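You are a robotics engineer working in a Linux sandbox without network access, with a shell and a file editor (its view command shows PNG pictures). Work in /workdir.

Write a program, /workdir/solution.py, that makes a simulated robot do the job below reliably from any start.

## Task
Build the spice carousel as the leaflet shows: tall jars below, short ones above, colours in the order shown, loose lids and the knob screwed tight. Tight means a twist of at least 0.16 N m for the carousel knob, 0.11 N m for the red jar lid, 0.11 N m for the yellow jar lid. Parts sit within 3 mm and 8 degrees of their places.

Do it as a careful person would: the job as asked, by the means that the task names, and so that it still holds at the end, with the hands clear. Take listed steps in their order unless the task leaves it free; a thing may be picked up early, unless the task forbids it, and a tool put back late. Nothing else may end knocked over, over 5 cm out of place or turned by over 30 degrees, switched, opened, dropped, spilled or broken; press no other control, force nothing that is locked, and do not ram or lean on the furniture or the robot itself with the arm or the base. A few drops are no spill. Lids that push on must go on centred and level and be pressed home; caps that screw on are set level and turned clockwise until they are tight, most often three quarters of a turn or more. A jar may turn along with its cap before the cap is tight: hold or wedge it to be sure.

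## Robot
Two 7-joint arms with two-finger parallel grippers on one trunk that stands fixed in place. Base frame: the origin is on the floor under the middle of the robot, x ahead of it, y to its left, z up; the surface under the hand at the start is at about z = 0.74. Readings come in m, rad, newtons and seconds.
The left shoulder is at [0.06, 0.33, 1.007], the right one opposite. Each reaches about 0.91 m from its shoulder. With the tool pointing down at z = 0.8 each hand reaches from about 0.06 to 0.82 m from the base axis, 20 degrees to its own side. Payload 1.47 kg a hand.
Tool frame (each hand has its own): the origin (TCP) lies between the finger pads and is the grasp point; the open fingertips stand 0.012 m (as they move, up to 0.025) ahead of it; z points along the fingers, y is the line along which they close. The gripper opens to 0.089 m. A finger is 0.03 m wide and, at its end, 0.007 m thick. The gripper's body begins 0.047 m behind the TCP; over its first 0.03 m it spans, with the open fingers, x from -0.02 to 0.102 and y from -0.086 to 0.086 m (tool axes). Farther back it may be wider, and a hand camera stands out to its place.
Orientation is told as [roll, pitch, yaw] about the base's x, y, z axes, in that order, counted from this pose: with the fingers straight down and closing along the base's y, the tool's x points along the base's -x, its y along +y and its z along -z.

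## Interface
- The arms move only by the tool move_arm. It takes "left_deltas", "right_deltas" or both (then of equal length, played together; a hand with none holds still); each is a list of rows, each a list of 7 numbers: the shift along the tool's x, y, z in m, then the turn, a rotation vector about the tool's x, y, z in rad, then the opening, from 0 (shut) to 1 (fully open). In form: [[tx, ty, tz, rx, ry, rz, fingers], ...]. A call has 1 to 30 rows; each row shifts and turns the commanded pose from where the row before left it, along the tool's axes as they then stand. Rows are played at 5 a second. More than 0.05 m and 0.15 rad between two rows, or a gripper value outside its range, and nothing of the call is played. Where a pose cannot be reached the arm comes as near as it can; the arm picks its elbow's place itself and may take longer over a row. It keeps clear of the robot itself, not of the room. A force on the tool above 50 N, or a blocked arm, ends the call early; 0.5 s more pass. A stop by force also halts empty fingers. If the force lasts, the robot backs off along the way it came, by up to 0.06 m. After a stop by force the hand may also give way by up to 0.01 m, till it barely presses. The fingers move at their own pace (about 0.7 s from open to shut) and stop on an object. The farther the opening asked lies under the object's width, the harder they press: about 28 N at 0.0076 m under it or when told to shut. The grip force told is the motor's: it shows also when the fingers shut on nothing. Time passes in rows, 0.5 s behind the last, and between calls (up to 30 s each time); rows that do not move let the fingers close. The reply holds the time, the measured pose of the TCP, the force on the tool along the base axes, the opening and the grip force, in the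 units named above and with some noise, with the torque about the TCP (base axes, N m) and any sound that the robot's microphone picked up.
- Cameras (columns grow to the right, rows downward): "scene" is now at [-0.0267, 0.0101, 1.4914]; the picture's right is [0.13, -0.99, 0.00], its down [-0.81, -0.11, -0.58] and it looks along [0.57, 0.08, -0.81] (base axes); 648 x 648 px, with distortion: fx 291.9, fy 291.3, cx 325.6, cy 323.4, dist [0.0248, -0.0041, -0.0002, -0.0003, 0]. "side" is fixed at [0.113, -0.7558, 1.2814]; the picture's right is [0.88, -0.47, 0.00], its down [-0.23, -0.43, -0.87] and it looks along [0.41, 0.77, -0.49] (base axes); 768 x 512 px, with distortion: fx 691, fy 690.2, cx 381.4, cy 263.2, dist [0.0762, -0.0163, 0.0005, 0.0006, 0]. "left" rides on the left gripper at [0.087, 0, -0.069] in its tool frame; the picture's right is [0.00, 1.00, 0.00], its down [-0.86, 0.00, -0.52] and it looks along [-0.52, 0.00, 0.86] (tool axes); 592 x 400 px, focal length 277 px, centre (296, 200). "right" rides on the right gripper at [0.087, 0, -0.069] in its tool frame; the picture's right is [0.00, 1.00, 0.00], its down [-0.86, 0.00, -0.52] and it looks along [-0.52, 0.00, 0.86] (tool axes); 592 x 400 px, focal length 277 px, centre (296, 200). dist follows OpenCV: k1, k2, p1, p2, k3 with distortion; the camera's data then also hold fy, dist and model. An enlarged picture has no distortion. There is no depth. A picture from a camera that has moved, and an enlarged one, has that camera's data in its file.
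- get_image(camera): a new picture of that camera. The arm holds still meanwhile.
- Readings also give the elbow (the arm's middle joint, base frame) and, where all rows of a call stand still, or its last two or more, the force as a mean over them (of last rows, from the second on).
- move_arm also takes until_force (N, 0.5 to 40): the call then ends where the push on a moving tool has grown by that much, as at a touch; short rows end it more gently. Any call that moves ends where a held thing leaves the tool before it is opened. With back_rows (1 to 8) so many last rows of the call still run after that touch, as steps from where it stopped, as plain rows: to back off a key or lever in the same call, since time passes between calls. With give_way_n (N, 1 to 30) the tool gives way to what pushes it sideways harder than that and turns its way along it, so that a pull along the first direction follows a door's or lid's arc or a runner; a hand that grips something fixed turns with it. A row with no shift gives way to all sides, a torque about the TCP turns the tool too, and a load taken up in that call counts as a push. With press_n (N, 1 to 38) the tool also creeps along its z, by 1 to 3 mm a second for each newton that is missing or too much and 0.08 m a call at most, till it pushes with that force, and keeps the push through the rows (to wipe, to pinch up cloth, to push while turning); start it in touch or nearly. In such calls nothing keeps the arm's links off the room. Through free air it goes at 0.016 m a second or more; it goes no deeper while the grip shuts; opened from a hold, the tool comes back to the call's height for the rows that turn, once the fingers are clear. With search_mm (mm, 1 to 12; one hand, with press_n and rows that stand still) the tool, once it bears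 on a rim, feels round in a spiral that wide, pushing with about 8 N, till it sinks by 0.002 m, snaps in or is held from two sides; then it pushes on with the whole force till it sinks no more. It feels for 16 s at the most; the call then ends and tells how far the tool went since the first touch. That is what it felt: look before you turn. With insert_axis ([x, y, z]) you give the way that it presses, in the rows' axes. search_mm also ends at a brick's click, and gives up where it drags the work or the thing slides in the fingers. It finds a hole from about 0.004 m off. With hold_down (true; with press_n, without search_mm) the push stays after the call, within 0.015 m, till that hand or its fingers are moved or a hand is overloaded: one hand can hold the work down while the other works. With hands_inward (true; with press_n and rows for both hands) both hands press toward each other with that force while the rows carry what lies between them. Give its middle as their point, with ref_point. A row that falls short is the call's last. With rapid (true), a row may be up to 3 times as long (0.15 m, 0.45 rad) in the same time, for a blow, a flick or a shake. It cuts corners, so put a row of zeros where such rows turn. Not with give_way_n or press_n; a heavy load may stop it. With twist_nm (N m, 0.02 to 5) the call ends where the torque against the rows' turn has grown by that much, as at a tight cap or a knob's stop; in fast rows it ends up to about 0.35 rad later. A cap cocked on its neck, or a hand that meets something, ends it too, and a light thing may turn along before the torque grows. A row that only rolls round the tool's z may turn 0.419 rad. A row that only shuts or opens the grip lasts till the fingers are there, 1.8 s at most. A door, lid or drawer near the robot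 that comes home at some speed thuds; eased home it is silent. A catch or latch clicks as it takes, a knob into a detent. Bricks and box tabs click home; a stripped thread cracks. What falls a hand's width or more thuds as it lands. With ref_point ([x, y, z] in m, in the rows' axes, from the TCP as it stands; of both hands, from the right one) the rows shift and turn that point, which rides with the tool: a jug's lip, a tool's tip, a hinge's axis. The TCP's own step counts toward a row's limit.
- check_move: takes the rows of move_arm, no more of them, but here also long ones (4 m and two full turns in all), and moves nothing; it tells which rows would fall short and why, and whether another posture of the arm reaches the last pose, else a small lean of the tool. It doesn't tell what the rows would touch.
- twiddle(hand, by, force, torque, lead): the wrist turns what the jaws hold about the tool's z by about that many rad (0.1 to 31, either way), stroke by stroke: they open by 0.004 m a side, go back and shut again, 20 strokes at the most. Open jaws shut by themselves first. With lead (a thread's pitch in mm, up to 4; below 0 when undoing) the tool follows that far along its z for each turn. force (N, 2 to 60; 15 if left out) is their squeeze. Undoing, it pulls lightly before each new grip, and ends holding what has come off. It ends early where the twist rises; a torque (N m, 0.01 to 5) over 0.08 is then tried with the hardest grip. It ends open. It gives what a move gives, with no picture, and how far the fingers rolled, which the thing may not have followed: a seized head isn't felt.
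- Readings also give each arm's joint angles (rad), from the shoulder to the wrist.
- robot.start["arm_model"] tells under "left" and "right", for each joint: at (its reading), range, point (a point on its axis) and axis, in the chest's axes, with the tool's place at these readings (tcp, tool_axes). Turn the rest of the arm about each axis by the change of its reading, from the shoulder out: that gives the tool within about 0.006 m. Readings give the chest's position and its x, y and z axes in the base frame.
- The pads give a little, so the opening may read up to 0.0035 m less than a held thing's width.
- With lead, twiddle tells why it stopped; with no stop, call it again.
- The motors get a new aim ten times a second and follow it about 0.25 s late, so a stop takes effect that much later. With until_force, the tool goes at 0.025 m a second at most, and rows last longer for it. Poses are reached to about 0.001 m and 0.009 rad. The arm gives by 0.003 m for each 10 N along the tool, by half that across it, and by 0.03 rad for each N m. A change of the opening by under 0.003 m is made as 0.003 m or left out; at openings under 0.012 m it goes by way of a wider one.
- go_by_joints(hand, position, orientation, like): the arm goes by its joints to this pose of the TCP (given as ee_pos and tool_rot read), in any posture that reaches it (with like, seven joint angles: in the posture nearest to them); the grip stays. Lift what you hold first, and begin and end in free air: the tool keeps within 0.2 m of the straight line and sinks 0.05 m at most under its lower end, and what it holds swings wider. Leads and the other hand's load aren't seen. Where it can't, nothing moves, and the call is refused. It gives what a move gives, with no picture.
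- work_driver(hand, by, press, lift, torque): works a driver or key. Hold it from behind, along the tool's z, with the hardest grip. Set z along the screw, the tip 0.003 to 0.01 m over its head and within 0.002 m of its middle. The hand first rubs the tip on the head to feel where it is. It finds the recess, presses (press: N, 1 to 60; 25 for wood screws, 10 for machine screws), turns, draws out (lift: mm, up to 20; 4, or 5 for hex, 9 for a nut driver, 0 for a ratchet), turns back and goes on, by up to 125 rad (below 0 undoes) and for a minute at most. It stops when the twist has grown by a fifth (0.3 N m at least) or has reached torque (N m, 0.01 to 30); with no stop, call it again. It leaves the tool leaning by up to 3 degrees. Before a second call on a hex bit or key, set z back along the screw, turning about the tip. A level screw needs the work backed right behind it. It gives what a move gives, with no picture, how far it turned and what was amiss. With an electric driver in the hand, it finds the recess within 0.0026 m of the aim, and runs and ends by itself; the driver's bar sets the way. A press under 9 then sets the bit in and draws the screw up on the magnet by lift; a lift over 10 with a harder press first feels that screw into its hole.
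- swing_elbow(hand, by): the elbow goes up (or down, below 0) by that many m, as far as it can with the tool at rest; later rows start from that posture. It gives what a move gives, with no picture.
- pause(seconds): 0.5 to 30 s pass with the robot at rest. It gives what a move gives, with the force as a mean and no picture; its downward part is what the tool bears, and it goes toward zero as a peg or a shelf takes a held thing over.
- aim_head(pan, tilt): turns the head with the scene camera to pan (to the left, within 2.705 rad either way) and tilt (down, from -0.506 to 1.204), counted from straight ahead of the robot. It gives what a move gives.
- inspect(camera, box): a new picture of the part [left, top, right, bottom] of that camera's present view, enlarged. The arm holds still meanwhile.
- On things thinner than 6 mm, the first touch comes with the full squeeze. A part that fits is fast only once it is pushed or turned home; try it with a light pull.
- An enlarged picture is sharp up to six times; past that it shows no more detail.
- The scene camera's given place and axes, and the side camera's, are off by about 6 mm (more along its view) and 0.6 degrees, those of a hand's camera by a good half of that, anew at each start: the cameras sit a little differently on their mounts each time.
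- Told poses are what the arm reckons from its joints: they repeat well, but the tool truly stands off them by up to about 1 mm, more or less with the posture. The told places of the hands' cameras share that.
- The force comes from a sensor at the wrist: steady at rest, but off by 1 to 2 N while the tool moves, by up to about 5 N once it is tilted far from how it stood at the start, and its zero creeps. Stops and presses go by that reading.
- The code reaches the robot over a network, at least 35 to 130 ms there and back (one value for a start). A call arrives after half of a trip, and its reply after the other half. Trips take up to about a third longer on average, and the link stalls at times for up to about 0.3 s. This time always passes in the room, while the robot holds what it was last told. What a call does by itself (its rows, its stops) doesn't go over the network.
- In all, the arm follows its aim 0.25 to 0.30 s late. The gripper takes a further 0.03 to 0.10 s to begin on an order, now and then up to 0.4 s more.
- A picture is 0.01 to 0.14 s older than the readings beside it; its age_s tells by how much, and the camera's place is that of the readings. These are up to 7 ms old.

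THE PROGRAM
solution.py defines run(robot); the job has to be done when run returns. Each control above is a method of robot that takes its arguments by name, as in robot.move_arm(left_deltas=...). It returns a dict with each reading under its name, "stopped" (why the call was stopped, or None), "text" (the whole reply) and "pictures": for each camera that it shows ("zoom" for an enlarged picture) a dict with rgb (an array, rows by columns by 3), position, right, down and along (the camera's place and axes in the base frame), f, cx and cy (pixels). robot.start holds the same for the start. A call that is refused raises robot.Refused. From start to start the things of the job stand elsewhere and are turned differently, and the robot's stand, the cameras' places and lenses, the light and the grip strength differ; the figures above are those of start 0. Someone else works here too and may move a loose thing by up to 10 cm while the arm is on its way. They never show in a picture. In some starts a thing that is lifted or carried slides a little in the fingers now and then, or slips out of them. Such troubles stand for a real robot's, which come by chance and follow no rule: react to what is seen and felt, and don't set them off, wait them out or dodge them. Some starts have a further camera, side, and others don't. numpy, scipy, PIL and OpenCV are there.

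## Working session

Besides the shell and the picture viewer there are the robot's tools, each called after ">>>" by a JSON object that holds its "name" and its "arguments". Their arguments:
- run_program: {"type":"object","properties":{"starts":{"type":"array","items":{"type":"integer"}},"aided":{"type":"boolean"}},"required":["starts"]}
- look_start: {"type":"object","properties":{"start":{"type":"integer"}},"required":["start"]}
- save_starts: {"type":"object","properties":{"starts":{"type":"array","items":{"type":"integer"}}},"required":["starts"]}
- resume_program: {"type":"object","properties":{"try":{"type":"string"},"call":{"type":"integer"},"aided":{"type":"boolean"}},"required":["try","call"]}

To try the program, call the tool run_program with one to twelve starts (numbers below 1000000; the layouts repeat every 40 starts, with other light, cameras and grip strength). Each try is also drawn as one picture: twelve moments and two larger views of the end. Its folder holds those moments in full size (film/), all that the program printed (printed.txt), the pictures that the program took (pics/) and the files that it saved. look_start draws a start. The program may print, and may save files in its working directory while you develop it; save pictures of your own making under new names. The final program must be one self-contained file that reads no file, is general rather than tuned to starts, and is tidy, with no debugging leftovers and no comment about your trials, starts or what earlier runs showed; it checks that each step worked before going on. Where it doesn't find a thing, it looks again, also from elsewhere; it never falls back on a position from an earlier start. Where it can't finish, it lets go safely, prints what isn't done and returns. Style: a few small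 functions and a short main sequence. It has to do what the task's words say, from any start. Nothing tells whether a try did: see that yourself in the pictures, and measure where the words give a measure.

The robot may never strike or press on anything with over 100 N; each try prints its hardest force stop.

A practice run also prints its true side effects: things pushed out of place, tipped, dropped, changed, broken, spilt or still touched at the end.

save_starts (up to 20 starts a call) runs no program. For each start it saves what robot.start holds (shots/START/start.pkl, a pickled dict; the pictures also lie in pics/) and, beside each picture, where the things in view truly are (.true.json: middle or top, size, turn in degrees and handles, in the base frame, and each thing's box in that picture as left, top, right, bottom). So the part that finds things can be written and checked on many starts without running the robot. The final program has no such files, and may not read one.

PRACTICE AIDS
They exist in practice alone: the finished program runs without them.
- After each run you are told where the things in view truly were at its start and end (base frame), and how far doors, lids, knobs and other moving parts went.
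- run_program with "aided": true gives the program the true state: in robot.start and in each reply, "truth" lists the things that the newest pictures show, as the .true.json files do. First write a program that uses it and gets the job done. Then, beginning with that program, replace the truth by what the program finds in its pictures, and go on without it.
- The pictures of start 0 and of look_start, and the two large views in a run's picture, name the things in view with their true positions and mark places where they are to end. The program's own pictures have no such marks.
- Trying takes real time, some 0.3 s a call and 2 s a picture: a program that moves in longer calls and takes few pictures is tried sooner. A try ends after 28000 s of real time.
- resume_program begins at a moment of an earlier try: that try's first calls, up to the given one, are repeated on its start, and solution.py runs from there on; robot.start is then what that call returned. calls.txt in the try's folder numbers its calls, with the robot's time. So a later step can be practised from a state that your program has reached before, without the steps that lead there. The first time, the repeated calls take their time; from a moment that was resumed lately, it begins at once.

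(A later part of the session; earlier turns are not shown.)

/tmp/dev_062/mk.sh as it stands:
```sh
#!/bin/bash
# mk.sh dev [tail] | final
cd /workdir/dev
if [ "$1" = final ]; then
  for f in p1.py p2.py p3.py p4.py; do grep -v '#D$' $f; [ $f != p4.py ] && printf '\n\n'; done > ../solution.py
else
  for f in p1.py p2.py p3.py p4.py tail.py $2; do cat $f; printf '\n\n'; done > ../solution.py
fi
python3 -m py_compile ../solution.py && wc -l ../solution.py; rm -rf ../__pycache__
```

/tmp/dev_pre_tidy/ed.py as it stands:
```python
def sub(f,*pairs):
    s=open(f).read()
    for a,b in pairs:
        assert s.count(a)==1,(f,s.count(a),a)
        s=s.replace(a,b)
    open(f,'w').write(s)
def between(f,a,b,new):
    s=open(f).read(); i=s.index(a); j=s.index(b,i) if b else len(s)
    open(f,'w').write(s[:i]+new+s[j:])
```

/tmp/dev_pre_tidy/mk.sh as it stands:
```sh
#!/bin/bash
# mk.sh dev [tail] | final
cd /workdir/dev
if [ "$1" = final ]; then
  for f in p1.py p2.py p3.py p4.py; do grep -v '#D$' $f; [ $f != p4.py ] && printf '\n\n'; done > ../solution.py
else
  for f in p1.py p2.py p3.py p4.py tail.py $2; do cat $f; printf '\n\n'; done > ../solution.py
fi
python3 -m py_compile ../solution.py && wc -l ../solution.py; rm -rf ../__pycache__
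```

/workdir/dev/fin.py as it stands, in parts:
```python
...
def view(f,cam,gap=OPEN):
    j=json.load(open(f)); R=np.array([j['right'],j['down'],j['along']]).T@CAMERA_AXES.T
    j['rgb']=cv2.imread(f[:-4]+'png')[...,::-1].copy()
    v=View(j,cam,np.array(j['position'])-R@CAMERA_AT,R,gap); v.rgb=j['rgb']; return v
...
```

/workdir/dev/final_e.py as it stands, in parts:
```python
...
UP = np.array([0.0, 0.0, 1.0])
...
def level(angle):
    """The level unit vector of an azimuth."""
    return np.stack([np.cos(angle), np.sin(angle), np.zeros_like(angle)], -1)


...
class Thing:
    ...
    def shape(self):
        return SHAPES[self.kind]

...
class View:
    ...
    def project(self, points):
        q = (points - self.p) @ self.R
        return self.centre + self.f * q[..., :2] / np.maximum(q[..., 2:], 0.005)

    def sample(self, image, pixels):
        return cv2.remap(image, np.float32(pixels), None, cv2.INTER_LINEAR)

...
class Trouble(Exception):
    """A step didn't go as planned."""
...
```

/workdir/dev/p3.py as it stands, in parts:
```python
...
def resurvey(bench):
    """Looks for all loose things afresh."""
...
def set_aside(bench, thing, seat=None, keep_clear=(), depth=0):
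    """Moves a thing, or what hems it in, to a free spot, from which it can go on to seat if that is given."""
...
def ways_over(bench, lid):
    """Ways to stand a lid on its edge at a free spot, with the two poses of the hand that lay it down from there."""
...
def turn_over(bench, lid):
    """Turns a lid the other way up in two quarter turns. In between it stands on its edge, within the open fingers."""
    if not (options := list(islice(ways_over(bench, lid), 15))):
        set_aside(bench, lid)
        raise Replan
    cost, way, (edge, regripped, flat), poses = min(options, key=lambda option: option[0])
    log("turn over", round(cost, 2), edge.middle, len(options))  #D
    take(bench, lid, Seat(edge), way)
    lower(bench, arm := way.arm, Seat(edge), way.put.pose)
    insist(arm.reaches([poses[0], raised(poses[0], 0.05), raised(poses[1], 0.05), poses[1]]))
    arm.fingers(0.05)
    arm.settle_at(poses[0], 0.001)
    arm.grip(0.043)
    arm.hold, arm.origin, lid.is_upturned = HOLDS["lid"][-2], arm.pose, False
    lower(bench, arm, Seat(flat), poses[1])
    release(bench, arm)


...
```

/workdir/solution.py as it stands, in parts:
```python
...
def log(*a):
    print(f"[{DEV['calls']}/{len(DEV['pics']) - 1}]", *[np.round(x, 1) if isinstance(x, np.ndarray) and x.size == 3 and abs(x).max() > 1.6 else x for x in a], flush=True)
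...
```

>>> {"name": "run_program", "arguments": {"starts": [212,204,213,216]}}

```text
start 212: the program ran to its end; ended at 7831 s after 3957 calls; force stops 0; side effects: none; picture: runs/076_start212/film.png
truly, at the start (base frame, m): carousel foot middle [0.694, 0.128, 0.831], turned -90.0 degrees; glide ring middle [0.556, 0.121, 0.75], turned -26.0 degrees; spacer sleeve middle [0.437, 0.163, 0.781], turned -174.0 degrees; carousel tray middle [0.777, 0.338, 0.761], turned -166.0 degrees; paprika jar middle [0.552, 0.402, 0.787], turned -32.0 degrees; cumin jar middle [0.567, 0.284, 0.787], turned -51.0 degrees; oregano jar middle [0.439, 0.525, 0.788], turned 53.0 degrees; salt jar middle [0.646, 0.508, 0.788], turned 34.0 degrees; pepper jar middle [0.438, 0.268, 0.788], turned 169.0 degrees; garlic jar middle [0.486, 0.398, 0.788], turned -84.0 degrees; carousel tray middle [0.703, -0.087, 0.761], turned -90.0 degrees; chili jar middle [0.563, -0.072, 0.772], turned 95.0 degrees; turmeric jar middle [0.489, -0.151, 0.773], turned -158.0 degrees; coriander jar middle [0.455, -0.002, 0.773], turned 22.0 degrees; thyme jar middle [0.595, -0.234, 0.773], turned 144.0 degrees; cloves jar middle [0.478, -0.088, 0.773], turned 87.0 degrees
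truly, at the end (base frame, m): carousel foot middle [0.694, 0.128, 0.831], turned -90.0 degrees; glide ring middle [0.556, 0.121, 0.75], turned -26.0 degrees; spacer sleeve middle [0.436, 0.162, 0.781], turned 179.0 degrees; carousel tray middle [0.777, 0.338, 0.761], turned -166.0 degrees; paprika jar middle [0.552, 0.402, 0.787], turned -32.0 degrees; cumin jar middle [0.567, 0.284, 0.787], turned -51.0 degrees; oregano jar middle [0.439, 0.525, 0.788], turned 53.0 degrees; salt jar middle [0.646, 0.508, 0.788], turned 34.0 degrees; pepper jar middle [0.438, 0.268, 0.788], turned 169.0 degrees; garlic jar middle [0.486, 0.398, 0.788], turned -84.0 degrees; carousel tray middle [0.703, -0.087, 0.761], turned -90.0 degrees; chili jar middle [0.563, -0.072, 0.772], turned 95.0 degrees; turmeric jar middle [0.489, -0.151, 0.773], turned -158.0 degrees; coriander jar middle [0.455, -0.002, 0.773], turned 22.0 degrees; thyme jar middle [0.595, -0.234, 0.773], turned 144.0 degrees; cloves jar middle [0.478, -0.088, 0.773], turned 87.0 degrees
DONE troubles 1 resurveys 5

start 204: the program ran to its end; ended at 4638 s after 2287 calls; force stops 0; side effects: none; picture: runs/076_start204/film.png
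truly, at the start (base frame, m): carousel foot middle [0.746, -0.034, 0.831], turned -28.0 degrees; glide ring middle [0.504, 0.125, 0.75], turned -57.0 degrees; spacer sleeve middle [0.556, -0.084, 0.781], turned 126.0 degrees; carousel tray middle [0.78, 0.264, 0.761], turned -8.0 degrees; paprika jar middle [0.497, 0.23, 0.787], turned -74.0 degrees; cumin jar middle [0.559, 0.247, 0.787], turned 3.0 degrees; oregano jar middle [0.487, 0.308, 0.788], turned 114.0 degrees; salt jar middle [0.63, 0.355, 0.788], turned -110.0 degrees; pepper jar middle [0.621, 0.183, 0.788], turned -173.0 degrees; garlic jar middle [0.773, 0.12, 0.788], turned 51.0 degrees; carousel tray middle [0.731, -0.246, 0.761], turned -91.0 degrees; chili jar middle [0.611, -0.477, 0.77], turned -166.0 degrees; turmeric jar middle [0.495, -0.41, 0.773], turned -115.0 degrees; coriander jar middle [0.626, 0.113, 0.773], turned 110.0 degrees; thyme jar middle [0.639, -0.383, 0.773], turned -111.0 degrees; cloves jar middle [0.51, -0.266, 0.773], turned 131.0 degrees
truly, at the end (base frame, m): carousel foot middle [0.746, -0.034, 0.831], turned -28.0 degrees; glide ring middle [0.504, 0.125, 0.75], turned -57.0 degrees; spacer sleeve middle [0.556, -0.084, 0.781], turned 126.0 degrees; carousel tray middle [0.78, 0.264, 0.761], turned -8.0 degrees; paprika jar middle [0.497, 0.23, 0.787], turned -74.0 degrees; cumin jar middle [0.559, 0.247, 0.787], turned 3.0 degrees; oregano jar middle [0.487, 0.308, 0.788], turned 114.0 degrees; salt jar middle [0.63, 0.355, 0.788], turned -110.0 degrees; pepper jar middle [0.621, 0.183, 0.788], turned -173.0 degrees; garlic jar middle [0.773, 0.12, 0.788], turned 51.0 degrees; carousel tray middle [0.731, -0.246, 0.761], turned -91.0 degrees; chili jar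 middle [0.611, -0.477, 0.77], turned -166.0 degrees; turmeric jar middle [0.495, -0.41, 0.773], turned -115.0 degrees; coriander jar middle [0.71, 0.083, 0.773], turned 104.0 degrees; thyme jar middle [0.639, -0.383, 0.773], turned -111.0 degrees; cloves jar middle [0.51, -0.266, 0.773], turned 131.0 degrees
DONE troubles 0 resurveys 2

start 213: the program ran to its end; ended at 4962 s after 2593 calls; force stops 0; side effects: none; picture: runs/076_start213/film.png
truly, at the start (base frame, m): carousel foot middle [0.772, -0.043, 0.831], turned -91.0 degrees; glide ring middle [0.522, 0.081, 0.75], turned -166.0 degrees; spacer sleeve middle [0.592, -0.138, 0.781], turned -17.0 degrees; carousel tray middle [0.866, 0.188, 0.761], turned -8.0 degrees; paprika jar middle [0.661, 0.338, 0.787], turned 126.0 degrees; cumin jar middle [0.644, 0.08, 0.787], turned 94.0 degrees; oregano jar middle [0.581, 0.446, 0.779], turned 37.0 degrees; salt jar middle [0.543, 0.279, 0.788], turned -164.0 degrees; pepper jar middle [0.748, 0.353, 0.788], turned -56.0 degrees; garlic jar middle [0.537, 0.177, 0.788], turned -105.0 degrees; carousel tray middle [0.778, -0.258, 0.761], turned -91.0 degrees; chili jar middle [0.629, -0.192, 0.772], turned -94.0 degrees; turmeric jar middle [0.539, -0.393, 0.773], turned -33.0 degrees; coriander jar middle [0.702, -0.422, 0.773], turned 129.0 degrees; thyme jar middle [0.636, -0.4, 0.773], turned 94.0 degrees; cloves jar middle [0.558, -0.279, 0.773], turned 131.0 degrees
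truly, at the end (base frame, m): carousel foot middle [0.772, -0.043, 0.831], turned -91.0 degrees; glide ring middle [0.522, 0.081, 0.75], turned -166.0 degrees; spacer sleeve middle [0.592, -0.138, 0.781], turned -17.0 degrees; carousel tray middle [0.866, 0.188, 0.761], turned -8.0 degrees; paprika jar middle [0.661, 0.338, 0.787], turned 126.0 degrees; cumin jar middle [0.644, 0.08, 0.787], turned 94.0 degrees; oregano jar middle [0.581, 0.446, 0.779], turned 37.0 degrees; salt jar middle [0.543, 0.279, 0.788], turned -164.0 degrees; pepper jar middle [0.748, 0.353, 0.788], turned -56.0 degrees; garlic jar middle [0.537, 0.177, 0.788], turned -105.0 degrees; carousel tray middle [0.778, -0.258, 0.761], turned -91.0 degrees; chili jar middle [0.629, -0.192, 0.772], turned -94.0 degrees; turmeric jar middle [0.539, -0.393, 0.773], turned -33.0 degrees; coriander jar middle [0.702, -0.422, 0.773], turned 129.0 degrees; thyme jar middle [0.636, -0.4, 0.773], turned 94.0 degrees; cloves jar middle [0.558, -0.279, 0.773], turned 131.0 degrees
DONE troubles 0 resurveys 2

start 216: the program ran to its end; ended at 615 s after 337 calls; force stops 0; side effects: none; picture: runs/076_start216/film.png
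truly, at the start (base frame, m): carousel foot middle [0.635, -0.051, 0.831], turned -91.0 degrees; glide ring middle [0.506, -0.008, 0.75], turned -91.0 degrees; spacer sleeve middle [0.501, 0.161, 0.781], turned -57.0 degrees; carousel tray middle [0.716, 0.192, 0.761], turned 179.0 degrees; paprika jar middle [0.613, 0.329, 0.787], turned -166.0 degrees; cumin jar middle [0.508, 0.072, 0.787], turned 94.0 degrees; oregano jar middle [0.454, 0.389, 0.788], turned -4.0 degrees; salt jar middle [0.46, 0.325, 0.788], turned 177.0 degrees; pepper jar middle [0.429, 0.114, 0.788], turned 131.0 degrees; garlic jar middle [0.575, 0.162, 0.788], turned 158.0 degrees; carousel tray middle [0.64, -0.266, 0.761], turned -91.0 degrees; chili jar middle [0.486, -0.23, 0.772], turned 63.0 degrees; turmeric jar middle [0.45, -0.494, 0.772], turned 180.0 degrees; coriander jar middle [0.639, -0.39, 0.773], turned -173.0 degrees; thyme jar middle [0.531, -0.406, 0.773], turned 178.0 degrees; cloves jar middle [0.395, -0.287, 0.773], turned 113.0 degrees
truly, at the end (base frame, m): carousel foot middle [0.635, -0.051, 0.831], turned -91.0 degrees; glide ring middle [0.506, -0.008, 0.75], turned -91.0 degrees; spacer sleeve middle [0.501, 0.161, 0.781], turned -57.0 degrees; carousel tray middle [0.716, 0.192, 0.761], turned 179.0 degrees; paprika jar middle [0.613, 0.329, 0.787], turned -166.0 degrees; cumin jar middle [0.508, 0.072, 0.787], turned 94.0 degrees; oregano jar middle [0.454, 0.389, 0.788], turned -4.0 degrees; salt jar middle [0.46, 0.325, 0.788], turned 177.0 degrees; pepper jar middle [0.429, 0.114, 0.788], turned 131.0 degrees; garlic jar middle [0.575, 0.162, 0.788], turned 158.0 degrees; carousel tray middle [0.64, -0.266, 0.761], turned -91.0 degrees; chili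 jar middle [0.486, -0.23, 0.772], turned 63.0 degrees; turmeric jar middle [0.45, -0.494, 0.772], turned 180.0 degrees; coriander jar middle [0.639, -0.39, 0.773], turned -173.0 degrees; thyme jar middle [0.531, -0.406, 0.773], turned 178.0 degrees; cloves jar middle [0.395, -0.287, 0.773], turned 113.0 degrees
DONE troubles 0 resurveys 0
```

```bash
cd /workdir/runs; cp ../dev/final_e.py ../solution.py; grep -h "FLIPPED\|Trouble" 076_start*/log.txt | cut -c1-80; grep -h "check:" 076_start*/log.txt | sed 's/.*check: //; s/row [0-9]*//; s/by .*//' | sort | uniq -c | sort -rn | head -5; grep -v "swung" 076_start213/log.txt | sed 's/np.float64//g' | cut -c1-170 | head -40; echo; grep -v "swung" 076_start216/log.txt | sed 's/np.float64//g' | cut -c1-150 | head -30
```

```text
[124/34] FLIPPED yellow lid True
[1279/212] FLIPPED red lid False
[2128/320] FLIPPED red lid False
[2219/333] FLIPPED yellow lid True
[2257/338] FLIPPED red lid True
[2282/341] FLIPPED red lid True
[1056/171] FLIPPED yellow lid True
[2282/359] FLIPPED red lid False
[3530/545] FLIPPED red lid False
Trouble: the yellow lid has turned in the hand
[3885/611] FLIPPED yellow lid True
[3916/616] FLIPPED red lid True
[3952/621] FLIPPED red lid True
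[63/16] FLIPPED yellow lid True
[1235/194] FLIPPED red lid False
[2426/372] FLIPPED red lid False
[2517/382] FLIPPED yellow lid True
[2553/387] FLIPPED red lid True
[2588/392] FLIPPED red lid True
[64/16] FLIPPED yellow lid True
[98/19] FLIPPED red lid True
[132/22] FLIPPED red lid True
[200/29] FLIPPED yellow lid True
[263/36] FLIPPED red lid True
[332/43] FLIPPED red lid True
      1 (: the arm is stretched; short 
[26/13] turn over 0.62 [0.54   0.     0.7675] 3
[26/13] take yellow lid [ 0.5573 -0.0391  0.753 ] right hold 6 head 0.0 -0.5 cost 0.01 0.05
[31/14]    hollow? yellow lid 0.98 0.0
[43/15]    in hand 1.1 [-2.8  1.3 -1.4] 0.0429
[48/15]    lowered False [ 0.3754  0.5361 -0.3792] [ 0.  -1.5  1.2]
[55/16]    in hand 1.03 [-1.8  0.9 -2.6] 0.0425
[60/16]    lowered True [0.257  0.4439 1.2711] [-0.2 -0.7 -0.1]
[63/16] FLIPPED yellow lid True
[63/16] set aside red lid [ 0.5612 -0.4721  0.753 ] -> [ 0.62  -0.06   0.753] 0.0
[63/16] take red lid [ 0.5612 -0.4721  0.753 ] right hold 0 head -0.26 0.52 cost 0.0 0.0
[68/17]    hollow? red lid 0.99 0.0
[80/18]    in hand 1.14 [-0.5 -0.6 -0.5] 0.0429
[85/18]    lowered False [-0.0212  0.5609 -0.6002] [ 0.4 -0.2  0.6]
[89/19] Replan
[89/19] set aside red lid [ 0.6198 -0.0598  0.753 ] -> [ 0.54  -0.08   0.753] 0.0
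[89/19] take red lid [ 0.6198 -0.0598  0.753 ] right hold 0 head 0.26 0.0 cost 0.0 0.01
[94/20]    hollow? red lid 1.06 0.0
[107/21]    in hand 1.08 [-0.3 -0.2 -1.1] 0.0429
[112/21]    lowered False [-0.1047  0.7    -0.1002] [0.2 0.3 1.6]
[116/22] Replan
[116/22] set aside red lid [ 0.5395 -0.0792  0.753 ] -> [ 0.62  -0.06   0.753] 0.0
[116/22] take red lid [ 0.5395 -0.0792  0.753 ] right hold 0 head 0.13 0.26 cost 0.01 0.0
[121/23]    hollow? red lid 1.06 0.0
[130/24]    in hand 1.12 [ 0.2 -0.1 -1.2] 0.0429
[135/24]    lowered False [ 0.4538  0.1723 -0.1999] [-1.1 -0.5  3. ]
[139/25] Replan
[139/25] set aside red lid [ 0.6209 -0.0597  0.753 ] -> [ 0.54  -0.08   0.753] 0.0
[139/25] take red lid [ 0.6209 -0.0597  0.753 ] right hold 1 head 0.53 0.26 cost 0.0 0.0
[144/26]    hollow? red lid 1.04 0.0
[156/27]    in hand 1.13 [-0.7 -0.6 -1.2] 0.0429
[158/27]    lowered False [ 0.483   0.0581 -0.401 ] [0.7 0.1 1.7]
[162/28] Replan
[162/28] set aside red lid [ 0.5404 -0.0801  0.753 ] -> [ 0.62  -0.06   0.753] 0.0
[162/28] take red lid [ 0.5404 -0.0801  0.753 ] right hold 1 head 0.4 0.52 cost 0.0 0.0
[167/29]    hollow? red lid 1.03 0.0
[178/30]    in hand 1.14 [-0.4 -0.4 -0.4] 0.0421
[181/30]    lowered False [ 0.1192  0.5274 -0.9012] [0.4 0.4 1.4]
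[185/31] Replan
[185/31] set aside red lid [ 0.6201 -0.0595  0.753 ] -> [ 0.54  -0.08   0.753] 0.0
[185/31] take red lid [ 0.6201 -0.0595  0.753 ] left hold 0 head -0.79 -0.79 cost 0.0 0.0

[27/13] turn over 0.44 [ 0.4    -0.12    0.7675] 15
[27/13] take yellow lid [ 0.4111 -0.0919  0.753 ] right hold 6 head 0.26 0.0 cost 0.0 0.01
[32/14]    hollow? yellow lid 1.0 0.0
[44/15]    in hand 0.85 [-2.7  0.3 -1.1] 0.0428
[49/15]    lowered False [-0.4002  0.3482 -0.3397] [-0.7  0.4  2.9]
[56/16]    in hand 0.8 [ 0.3 -0.3  2.5] 0.0428
[61/16]    lowered False [-0.0117  0.     -0.6289] [-0.4  0.   2.7]
[64/16] FLIPPED yellow lid True
[64/16] turn over 0.93 [ 0.4    -0.06    0.7675] 6
[64/16] take red lid [ 0.4871 -0.0985  0.753 ] right hold 6 head -0.26 0.0 cost 0.02 0.02
   ! 65 right ['(row 7: joint 5, 6 at its end (1 is at the shoulder); short by 0.013 m and 0.0 rad)']
[69/17]    hollow? red lid 1.01 0.0
[80/18]    in hand 0.93 [-1.1  0.1 -0.7] 0.0425
[83/18]    lowered False [-0.0001 -0.2     0.1345] [-0.5 -0.7  2.7]
[90/19]    in hand 0.79 [-1.5  0.5  3.3] 0.0428
[95/19]    lowered False [-1.1  0.  -1.7] [ 0.  -0.3 -0.2]
[98/19] FLIPPED red lid True
[98/19] turn over 0.93 [ 0.46   -0.08    0.7675] 3
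[98/19] take red lid [0.3862 0.006  0.753 ] right hold 6 head 0.52 -0.5 cost 0.0 0.04
[103/20]    hollow? red lid 1.01 0.0
[115/21]    in hand 0.95 [ 0.3 -0.  -0.3] 0.0428
[117/21]    lowered True [0.2255 0.2575 0.3326] [ 0.1 -0.2  0.4]
[124/22]    in hand 0.86 [-0.4  0.4  0.6] 0.0428
[129/22]    lowered True [0.557  0.6439 0.2711] [ 0.  -0.2  0.1]
[132/22] FLIPPED red lid True
[132/22] set aside yellow lid [ 0.4001 -0.1199  0.7524] -> [0.42  0.02  0.753] 0.0
[132/22] take yellow lid [ 0.4001 -0.1199  0.7524] right hold 1 head 0.79 1.05 cost 0.0 0.0
[137/23]    hollow? yellow lid 0.5 0.0
[137/23]    lid is the other way up
[137/23] Replan
```

```bash
cd /workdir/dev
grep -h -B3 -A3 "turned in the hand" ../runs/076_start212/log.txt | cut -c1-140; grep -h -B1 "other way up" ../runs/076_start*/log.txt | grep hollow | awk '{print $5}' | tr '\n' ' '; grep -c "turn over" ../runs/076_start*/log.txt
cat > e45.py <<'E'
from ed import *
sub('p3.py',('''    if not (options := list(islice(ways_over(bench, lid), 15))):
        set_aside(bench, lid)
        raise Replan
    cost, way,''','''    if not next(ways_over(bench, lid), None):
        set_aside(bench, lid)
    if not (options := list(islice(ways_over(bench, lid), 15))):
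        raise Trouble(f"no way to turn the {lid} over")
    cost, way,'''))
E
python3 e45.py; sed -n '/^def ways_over/,/^def bring/p' p3.py
cat > x_flip2.py <<'E'
_set_lid, _hollow, DONE = set_lid, shows_hollow, set()
def shows_hollow(lid, view):
    rings = lid.middle + lid.shape.height / 2 * UP + np.multiply.outer([0.0165, 0.02], level(np.arange(0, 6.28, 0.17)))
    within, rim = view.sample(view.image, view.project(rings)).mean(2)
    log("   hollow?", lid, round(float(np.median(within / rim)), 2), round(lid.tilt, 2))
    return lid.is_upturned if lid not in DONE else _hollow(lid, view)
def set_lid(bench, tray, jar, lid):
    if lid not in DONE:
        lid.is_upturned = True
        turn_over(bench, lid)
        DONE.add(lid); log("FLIPPED", lid)
        resurvey(bench)
    _set_lid(bench, tray, jar, lid)
E
./mk.sh dev x_flip2.py
```

```text
[3607/557]    in hand 0.99 [-9.4 -0.3 -1.5] 0.042
[3612/557]    lowered False [ 0.6984  0.2458 -1.4764] [-0.1  0.4  0. ]
[3619/558]    in hand 0.25 [ 5.1 -0.8  6. ] 0.0416
Trouble: the yellow lid has turned in the hand
[3628/558] resurvey
[3652/570]    refit wood foot 0.98 [-0.1 -0.2] -0.0 [0.6935 0.1277 0.746 ] [-0. -0.] 0.0
[3652/570]    confirm yellow lid 0.34 [-1.  10.2 -5.6] 1.575 white
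0.39 0.36 0.49 0.35 0.41 0.5 0.35 0.34 ../runs/076_start204/log.txt:3
../runs/076_start212/log.txt:4
../runs/076_start213/log.txt:2
../runs/076_start216/log.txt:6
def ways_over(bench, lid):
    """Ways to stand a lid on its edge at a free spot, with the two poses of the hand that lay it down from there."""
    obstacles, second = bench.obstacles(without=[lid]), HOLDS["lid"][-2]
    for spot, heading in product(free_spots(bench, lid, ()), (0, 0.5, -0.5, 1.0, -1.0)):
        stages = [resting(lid, tilt, heading).centred_on(spot) for tilt in (np.pi / 2, -np.pi / 2, 0)]
        poses = [second.tool(stage, 0) for stage in stages[1:]]
        for way in ways(bench, lid, Seat(stages[0]))[:6]:
            cost = way.cost + sum(obstacles.judge(way.arm, [pose, raised(pose, 0.06)], 0.05)[0] for pose in poses)
            if way.hold is not second and cost < 1.5:
                yield cost, way, stages, poses


def turn_over(bench, lid):
    """Turns a lid the other way up in two quarter turns. In between it stands on its edge, within the open fingers."""
    if not next(ways_over(bench, lid), None):
        set_aside(bench, lid)
    if not (options := list(islice(ways_over(bench, lid), 15))):
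        raise Trouble(f"no way to turn the {lid} over")
    cost, way, (edge, regripped, flat), poses = min(options, key=lambda option: option[0])
    log("turn over", round(cost, 2), edge.middle, len(options))  #D
    take(bench, lid, Seat(edge), way)
    lower(bench, arm := way.arm, Seat(edge), way.put.pose)
    insist(arm.reaches([poses[0], raised(poses[0], 0.05), raised(poses[1], 0.05), poses[1]]))
    arm.fingers(0.05)
    arm.settle_at(poses[0], 0.001)
    arm.grip(0.043)
    arm.hold, arm.origin, lid.is_upturned = HOLDS["lid"][-2], arm.pose, False
    lower(bench, arm, Seat(flat), poses[1])
    release(bench, arm)


def bring(bench, thing, seat):
1943 ../solution.py
```

>>> {"name": "run_program", "arguments": {"starts": [212,204,213,156]}}

```text
start 212: the program ran to its end; ended at 3013 s after 1876 calls; force stops 0; side effects: none; picture: runs/077_start212/film.png
truly, at the start (base frame, m): carousel foot middle [0.694, 0.128, 0.831], turned -90.0 degrees; glide ring middle [0.556, 0.121, 0.75], turned -26.0 degrees; spacer sleeve middle [0.437, 0.163, 0.781], turned -174.0 degrees; carousel tray middle [0.777, 0.338, 0.761], turned -166.0 degrees; paprika jar middle [0.552, 0.402, 0.787], turned -32.0 degrees; cumin jar middle [0.567, 0.284, 0.787], turned -51.0 degrees; oregano jar middle [0.439, 0.525, 0.788], turned 53.0 degrees; salt jar middle [0.646, 0.508, 0.788], turned 34.0 degrees; pepper jar middle [0.438, 0.268, 0.788], turned 169.0 degrees; garlic jar middle [0.486, 0.398, 0.788], turned -84.0 degrees; carousel tray middle [0.703, -0.087, 0.761], turned -90.0 degrees; chili jar middle [0.563, -0.072, 0.772], turned 95.0 degrees; turmeric jar middle [0.489, -0.151, 0.773], turned -158.0 degrees; coriander jar middle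 [0.455, -0.002, 0.773], turned 22.0 degrees; thyme jar middle [0.595, -0.234, 0.773], turned 144.0 degrees; cloves jar middle [0.478, -0.088, 0.773], turned 87.0 degrees
truly, at the end (base frame, m): carousel foot middle [0.694, 0.128, 0.831], turned -90.0 degrees; glide ring middle [0.694, 0.128, 0.768], turned -154.0 degrees; spacer sleeve middle [0.693, 0.128, 0.837], turned 165.0 degrees; carousel tray middle [0.694, 0.128, 0.787], turned -29.0 degrees; paprika jar middle [0.637, 0.127, 0.818], turned -54.0 degrees; cumin jar middle [0.666, 0.077, 0.818], turned 13.0 degrees; oregano jar middle [0.725, 0.078, 0.819], turned 160.0 degrees; salt jar middle [0.752, 0.129, 0.819], turned -149.0 degrees; pepper jar middle [0.722, 0.178, 0.819], turned 53.0 degrees; garlic jar middle [0.664, 0.177, 0.819], turned -165.0 degrees; carousel tray middle [0.694, 0.129, 0.887], turned 30.0 degrees; chili jar middle [0.635, 0.13, 0.903], turned 56.0 degrees; turmeric jar middle [0.665, 0.078, 0.904], turned -120.0 degrees; coriander jar middle [0.724, 0.079, 0.904], turned 153.0 degrees; thyme jar middle [0.753, 0.129, 0.904], turned -71.0 degrees; cloves jar middle [0.723, 0.18, 0.904], turned -86.0 degrees
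DONE troubles 3 resurveys 7

start 204: the program ran to its end; ended at 2817 s after 1837 calls; force stops 0; side effects: none; picture: runs/077_start204/film.png
truly, at the start (base frame, m): carousel foot middle [0.746, -0.034, 0.831], turned -28.0 degrees; glide ring middle [0.504, 0.125, 0.75], turned -57.0 degrees; spacer sleeve middle [0.556, -0.084, 0.781], turned 126.0 degrees; carousel tray middle [0.78, 0.264, 0.761], turned -8.0 degrees; paprika jar middle [0.497, 0.23, 0.787], turned -74.0 degrees; cumin jar middle [0.559, 0.247, 0.787], turned 3.0 degrees; oregano jar middle [0.487, 0.308, 0.788], turned 114.0 degrees; salt jar middle [0.63, 0.355, 0.788], turned -110.0 degrees; pepper jar middle [0.621, 0.183, 0.788], turned -173.0 degrees; garlic jar middle [0.773, 0.12, 0.788], turned 51.0 degrees; carousel tray middle [0.731, -0.246, 0.761], turned -91.0 degrees; chili jar middle [0.611, -0.477, 0.77], turned -166.0 degrees; turmeric jar middle [0.495, -0.41, 0.773], turned -115.0 degrees; coriander jar middle [0.626, 0.113, 0.773], turned 110.0 degrees; thyme jar middle [0.639, -0.383, 0.773], turned -111.0 degrees; cloves jar middle [0.51, -0.266, 0.773], turned 131.0 degrees
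truly, at the end (base frame, m): carousel foot middle [0.746, -0.034, 0.831], turned -28.0 degrees; glide ring middle [0.746, -0.034, 0.768], turned 132.0 degrees; spacer sleeve middle [0.746, -0.033, 0.837], turned 72.0 degrees; carousel tray middle [0.747, -0.034, 0.787], turned 74.0 degrees; paprika jar middle [0.691, -0.018, 0.818], turned -69.0 degrees; cumin jar middle [0.705, -0.075, 0.818], turned 70.0 degrees; oregano jar middle [0.76, -0.091, 0.819], turned -119.0 degrees; salt jar middle [0.802, -0.051, 0.819], turned 74.0 degrees; pepper jar middle [0.789, 0.005, 0.819], turned 88.0 degrees; garlic jar middle [0.732, 0.022, 0.819], turned 5.0 degrees; carousel tray middle [0.746, -0.034, 0.887], turned 75.0 degrees; chili jar middle [0.69, -0.02, 0.903], turned -81.0 degrees; turmeric jar middle [0.706, -0.075, 0.904], turned -62.0 degrees; coriander jar middle [0.762, -0.09, 0.904], turned -122.0 degrees; thyme jar middle [0.802, -0.049, 0.904], turned 64.0 degrees; cloves jar middle [0.787, 0.008, 0.904], turned -12.0 degrees
DONE troubles 1 resurveys 5

start 213: the program ran to its end; ended at 2606 s after 1642 calls; force stops 0; side effects: none; picture: runs/077_start213/film.png
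truly, at the start (base frame, m): carousel foot middle [0.772, -0.043, 0.831], turned -91.0 degrees; glide ring middle [0.522, 0.081, 0.75], turned -166.0 degrees; spacer sleeve middle [0.592, -0.138, 0.781], turned -17.0 degrees; carousel tray middle [0.866, 0.188, 0.761], turned -8.0 degrees; paprika jar middle [0.661, 0.338, 0.787], turned 126.0 degrees; cumin jar middle [0.644, 0.08, 0.787], turned 94.0 degrees; oregano jar middle [0.581, 0.446, 0.779], turned 37.0 degrees; salt jar middle [0.543, 0.279, 0.788], turned -164.0 degrees; pepper jar middle [0.748, 0.353, 0.788], turned -56.0 degrees; garlic jar middle [0.537, 0.177, 0.788], turned -105.0 degrees; carousel tray middle [0.778, -0.258, 0.761], turned -91.0 degrees; chili jar middle [0.629, -0.192, 0.772], turned -94.0 degrees; turmeric jar middle [0.539, -0.393, 0.773], turned -33.0 degrees; coriander jar middle [0.702, -0.422, 0.773], turned 129.0 degrees; thyme jar middle [0.636, -0.4, 0.773], turned 94.0 degrees; cloves jar middle [0.558, -0.279, 0.773], turned 131.0 degrees
truly, at the end (base frame, m): carousel foot middle [0.772, -0.043, 0.831], turned -91.0 degrees; glide ring middle [0.773, -0.043, 0.768], turned 12.0 degrees; spacer sleeve middle [0.772, -0.043, 0.837], turned -70.0 degrees; carousel tray middle [0.773, -0.043, 0.787], turned -150.0 degrees; paprika jar middle [0.716, -0.043, 0.818], turned 144.0 degrees; cumin jar middle [0.744, -0.094, 0.818], turned -157.0 degrees; oregano jar middle [0.801, -0.093, 0.819], turned 106.0 degrees; salt jar middle [0.832, -0.043, 0.819], turned 38.0 degrees; pepper jar middle [0.803, 0.007, 0.819], turned -168.0 degrees; garlic jar middle [0.745, 0.008, 0.819], turned -115.0 degrees; carousel tray middle [0.773, -0.043, 0.887], turned -90.0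 degrees; chili jar middle [0.715, -0.042, 0.903], turned -102.0 degrees; turmeric jar middle [0.745, -0.093, 0.904], turned 9.0 degrees; coriander jar middle [0.802, -0.093, 0.904], turned -88.0 degrees; thyme jar middle [0.831, -0.042, 0.904], turned -79.0 degrees; cloves jar middle [0.802, 0.008, 0.904], turned 17.0 degrees
DONE troubles 0 resurveys 3

start 156: the program ran to its end; ended at 2954 s after 1854 calls; force stops 0; side effects: none; picture: runs/077_start156/film.png
truly, at the start (base frame, m): carousel foot middle [0.71, 0.003, 0.831], turned -90.0 degrees; glide ring middle [0.517, 0.065, 0.75], turned 41.0 degrees; spacer sleeve middle [0.464, -0.25, 0.781], turned -3.0 degrees; carousel tray middle [0.759, 0.202, 0.761], turned 165.0 degrees; paprika jar middle [0.704, 0.365, 0.787], turned 127.0 degrees; cumin jar middle [0.592, 0.186, 0.787], turned 75.0 degrees; oregano jar middle [0.555, 0.501, 0.78], turned -74.0 degrees; salt jar middle [0.466, 0.369, 0.788], turned -14.0 degrees; pepper jar middle [0.5, 0.163, 0.788], turned 132.0 degrees; garlic jar middle [0.5, 0.243, 0.788], turned 132.0 degrees; carousel tray middle [0.72, -0.212, 0.761], turned -90.0 degrees; chili jar middle [0.496, -0.163, 0.772], turned -68.0 degrees; turmeric jar middle [0.469, -0.335, 0.773], turned 26.0 degrees; coriander jar middle [0.539, -0.012, 0.773], turned 30.0 degrees; thyme jar middle [0.579, -0.306, 0.773], turned 18.0 degrees; cloves jar middle [0.586, -0.228, 0.773], turned 65.0 degrees
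truly, at the end (base frame, m): carousel foot middle [0.71, 0.003, 0.831], turned -90.0 degrees; glide ring middle [0.71, 0.003, 0.768], turned -87.0 degrees; spacer sleeve middle [0.71, 0.003, 0.837], turned 86.0 degrees; carousel tray middle [0.71, 0.003, 0.787], turned 2.0 degrees; paprika jar middle [0.659, 0.03, 0.818], turned 120.0 degrees; cumin jar middle [0.662, -0.029, 0.818], turned 128.0 degrees; oregano jar middle [0.714, -0.054, 0.819], turned -53.0 degrees; salt jar middle [0.762, -0.025, 0.819], turned 145.0 degrees; pepper jar middle [0.76, 0.033, 0.819], turned 13.0 degrees; garlic jar middle [0.709, 0.061, 0.819], turned 95.0 degrees; carousel tray middle [0.711, 0.003, 0.887], turned 0.0 degrees; chili jar middle [0.662, 0.031, 0.903], turned -147.0 degrees; turmeric jar middle [0.661, -0.027, 0.904], turned 23.0 degrees; coriander jar middle [0.711, -0.055, 0.904], turned 93.0 degrees; thyme jar middle [0.761, -0.026, 0.904], turned 109.0 degrees; cloves jar middle [0.761, 0.032, 0.904], turned -94.0 degrees
DONE troubles 1 resurveys 5
```

```bash
cd /workdir/runs; for s in 212 204 213 156; do echo "# $s"; grep "Trouble\|turn over\|other way\|tight after" 077_start$s/log.txt | cut -c1-100 | sed 's/\[0\..*//' | tr '\n' ';'; echo; done; cd ../dev; ./mk.sh final; python3 lint.py; diff <(sed 's/ *#D$//' keep_e/p3.py) <(sed 's/ *#D$//' p3.py) | head -30; awk 'length>125' ../solution.py | wc -l; grep -n "#" ../solution.py | grep -v -- "# ------" | cut -c1-150
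```

```text
# 212
Trouble: the left arm was stopped: stopped in row 10 (left hand): the held thing left the tool; the ;[439/84] turn over 0.94 ;[568/110]    lid is the other way up;[568/110] turn over 0.43 ;Trouble: the yellow lid has turned in the hand;[668/132]    lid is the other way up;[668/132] turn over 0.41 ;[684/135] turn over 0.42 ;[843/149] tight after 6.34;[853/150] turn over 0.49 ;[934/168]    lid is the other way up;[934/168] turn over 0.42 ;[1078/178] tight after 6.31;Trouble: the left arm was stopped: stopped in row 8 (left hand): the held thing left the tool; the c;[1450/232] turn over 0.44 [ 0.5    -0.08    0.7675] 15;[1546/252]    lid is the other way up;[1546/252] turn over 0.65 [ 0.5    -0.02    0.7675] 15;[1660/260] tight after 6.3;[1863/277] tight after 40.12;
# 204
[375/66] turn over 0.52 ;[471/86]    lid is the other way up;[471/86] turn over 0.48 ;[612/96] tight after 6.35;[622/97] turn over 0.53 ;[715/117]    lid is the other way up;[715/117] turn over 0.48 ;[860/127] tight after 6.32;[1192/169] turn over 0.55 [ 0.52   -0.06    0.7675] 15;[1198/170] turn over 0.67 ;[1275/188]    lid is the other way up;[1275/188] turn over 0.84 ;Trouble: the red lid has turned in the hand;[1351/206]    lid is the other way up;[1351/206] turn over 0.58 [ 0.52   -0.06    0.7675] 15;[1357/207] turn over 0.64 ;[1505/217] tight after 6.31;[1824/227] tight after 37.24;
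# 213
[370/56] turn over 0.45 ;[465/76]    lid is the other way up;[465/76] turn over 0.48 ;[599/86] tight after 6.3;[609/87] turn over 0.64 ;[700/107]    lid is the other way up;[700/107] turn over 0.65 ;[838/117] tight after 6.29;[1151/156] turn over 0.5 [ 0.56   -0.2     0.7675] 15;[1248/176]    lid is the other way up;[1248/176] turn over 0.76 [ 0.54   -0.06    0.7675] 15;[1405/188] tight after 6.34;[1629/201] tight after 37.24;
# 156
Trouble: no way to turn the yellow lid over;[434/74] turn over 0.49 ;[531/94]    lid is the other way up;[531/94] turn over 0.43 ;[670/104] tight after 6.34;[680/105] turn over 0.49 ;[775/125]    lid is the other way up;[775/125] turn over 0.43 ;[918/135] tight after 6.33;[1270/179] turn over 0.46 [ 0.48   -0.18    0.7675] 15;[1381/201]    lid is the other way up;[1381/201] turn over 0.51 [ 0.52   -0.16    0.7675] 15;[1597/228] tight after 6.34;[1822/241] tight after 37.62;
1823 ../solution.py
attrs stored never loaded set()
unused top run
unused local turn_over {'cost', 'regripped'}
[(37, 'fit'), (27, 'lower'), (26, 'take'), (26, 'leaflet_steps'), (26, 'add_jar'), (25, 'steady'), (24, 'search'), (24, 'crews'), (23, 'turn_tray'), (23, 'screw_lid'), (22, 'attempt'), (21, 'screw_knob')] 181
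long lines []
317 samples.append(np.log(view.sample(view.image, view.project(seen)[None])[0] / view.camera.mat))
354 gx, gy = (cv2.Sobel(cv2.log(image + 15), -1, *d, scale=0.125) for d in ((0, 1), (1, 0)))
1768 print(f"Trouble: {trouble}")
1817 return print(f"Not done: nothing is built, since {trouble}")
1823 print("Not done:", ", ".join(dict.fromkeys(name for name, *_ in steps)))
89c89,90
<         return raised(pose, max(max(t.at(t.shape.height)[2] for t in self.built) + 0.065 - lowest, 0))
---
>         pose = raised(pose, max(max(t.at(t.shape.height)[2] for t in self.built) + 0.065 - lowest, 0))
>         return shifted(pose, unit(out) * 1.5 * min(arm.slack(pose) - 0.01, 0))
329c330
<         stop = Seat(pose.moved(pose.p + np.r_[spot - pose.middle[:2], 0], pose.R))
---
>         stop = Seat(pose.centred_on(spot))
408a410,413
>     if thing.kind == "lid" and thing.tilt < 0.3 and shows_hollow(thing, views[-1]) != thing.is_upturned:
>         log("   lid is the other way up")
>         bench.plan, thing.is_upturned = None, not thing.is_upturned
>         raise Replan
469a475,505
> 
> 
> def ways_over(bench, lid):
>     """Ways to stand a lid on its edge at a free spot, with the two poses of the hand that lay it down from there."""
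>     obstacles, second = bench.obstacles(without=[lid]), HOLDS["lid"][-2]
>     for spot, heading in product(free_spots(bench, lid, ()), (0, 0.5, -0.5, 1.0, -1.0)):
>         stages = [resting(lid, tilt, heading).centred_on(spot) for tilt in (np.pi / 2, -np.pi / 2, 0)]
>         poses = [second.tool(stage, 0) for stage in stages[1:]]
>         for way in ways(bench, lid, Seat(stages[0]))[:6]:
>             cost = way.cost + sum(obstacles.judge(way.arm, [pose, raised(pose, 0.06)], 0.05)[0] for pose in poses)
>             if way.hold is not second and cost < 1.5:
>                 yield cost, way, stages, poses
> 
> 
> def turn_over(bench, lid):
0
17:COLOURS = ("red", "yellow", "green", "blue", "black", "white")      # anticlockwise from above
264:STANDING = np.array([0.02, 0.02, 1e-5, 1e-5, 1e-5, 1e-5])          # how freely a fit may shift and turn a part
367:        if thing.is_jar and 1.5 < thing.tilt < 1.6:           # seen aslant, a lying jar covers more than its width
459:        for share, guess in sorted(found, key=lambda f: 0.1 * (f[1].tilt > 2.8) - f[0]):   # upside down is least likely
782:ROOM_NEEDED = np.array([1.5, 1.5, 3, 3, 4, 4, 8, 6, 4, 2, 10]) / 1000     # by each box of the hand
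784:SLIDE = 0.032                                                             # under a load, which may slide in the fingers
914:          (0.44, 0.17, 0.0, 0.55), (0.45, 0.42, 0.1, 0.55), (0.60, 0.38, 1.0, 0.55))   # x, y, heading, tilt
1154:    shift = -higher * ray * 6 * ray[2] / (6 * ray[2] ** 2 + 1)       # a picture tells least along its line of sight
1351:        if arm.touch(raised(pose, seat.entry + 0.01), 10):        # it has caught already
1409:    if seat.base is bench.foot:                               # what the hand will hold hides the rod
1419:HEIGHTS = {"ring": 0.018, "lower tray": 0.026, "sleeve": 0.056, "upper tray": 0.126, "knob": 0.156}  # on the foot
1420:THREADS = {"lid": (0.003, 0.003), "knob": (0.00125, 0.0075)}       # pitch, and depth from set on to seated
1421:LEAST_TURN = {"lid": 6.15, "knob": 33.0}                           # what comes tight sooner isn't seated
1531:    if not tray.riders and not any(map(seated, waiting)):     # any pocket will do for the first
1654:    if jar.kind == "short":                                   # only on the pocket's rim do the fingers clear the lid
1658:        arm.go(raised(arm.pose, 0.0012))                      # lets the tray come level again
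```

```bash
cd /workdir/dev; grep -n "def turn_over" -A60 p3.py
```

```text
489:def turn_over(bench, lid):
490-    """Turns a lid the other way up in two quarter turns. In between it stands on its edge, within the open fingers."""
491-    if not next(ways_over(bench, lid), None):
492-        set_aside(bench, lid)
493-    if not (options := list(islice(ways_over(bench, lid), 15))):
494-        raise Trouble(f"no way to turn the {lid} over")
495-    cost, way, (edge, regripped, flat), poses = min(options, key=lambda option: option[0])
496-    log("turn over", round(cost, 2), edge.middle, len(options))  #D
497-    take(bench, lid, Seat(edge), way)
498-    lower(bench, arm := way.arm, Seat(edge), way.put.pose)
499-    insist(arm.reaches([poses[0], raised(poses[0], 0.05), raised(poses[1], 0.05), poses[1]]))
500-    arm.fingers(0.05)
501-    arm.settle_at(poses[0], 0.001)
502-    arm.grip(0.043)
503-    arm.hold, arm.origin, lid.is_upturned = HOLDS["lid"][-2], arm.pose, False
504-    lower(bench, arm, Seat(flat), poses[1])
505-    release(bench, arm)
506-
507-
508-def bring(bench, thing, seat):
509-    """Takes the thing and sets it on its seat. Returns the arm, which still holds it."""
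510-    bench.plan = (way := prepare(bench, thing, seat)).key
511-    if seat.base is bench.foot:                               # what the hand will hold hides the rod
512-        check_carousel(bench, [hover(bench, way.arm, way.put.pose, seat.entry + 0.02)])
513-    take(bench, thing, seat, way)
514-    lower(bench, way.arm, seat, way.put.pose)
515-    return way.arm
```

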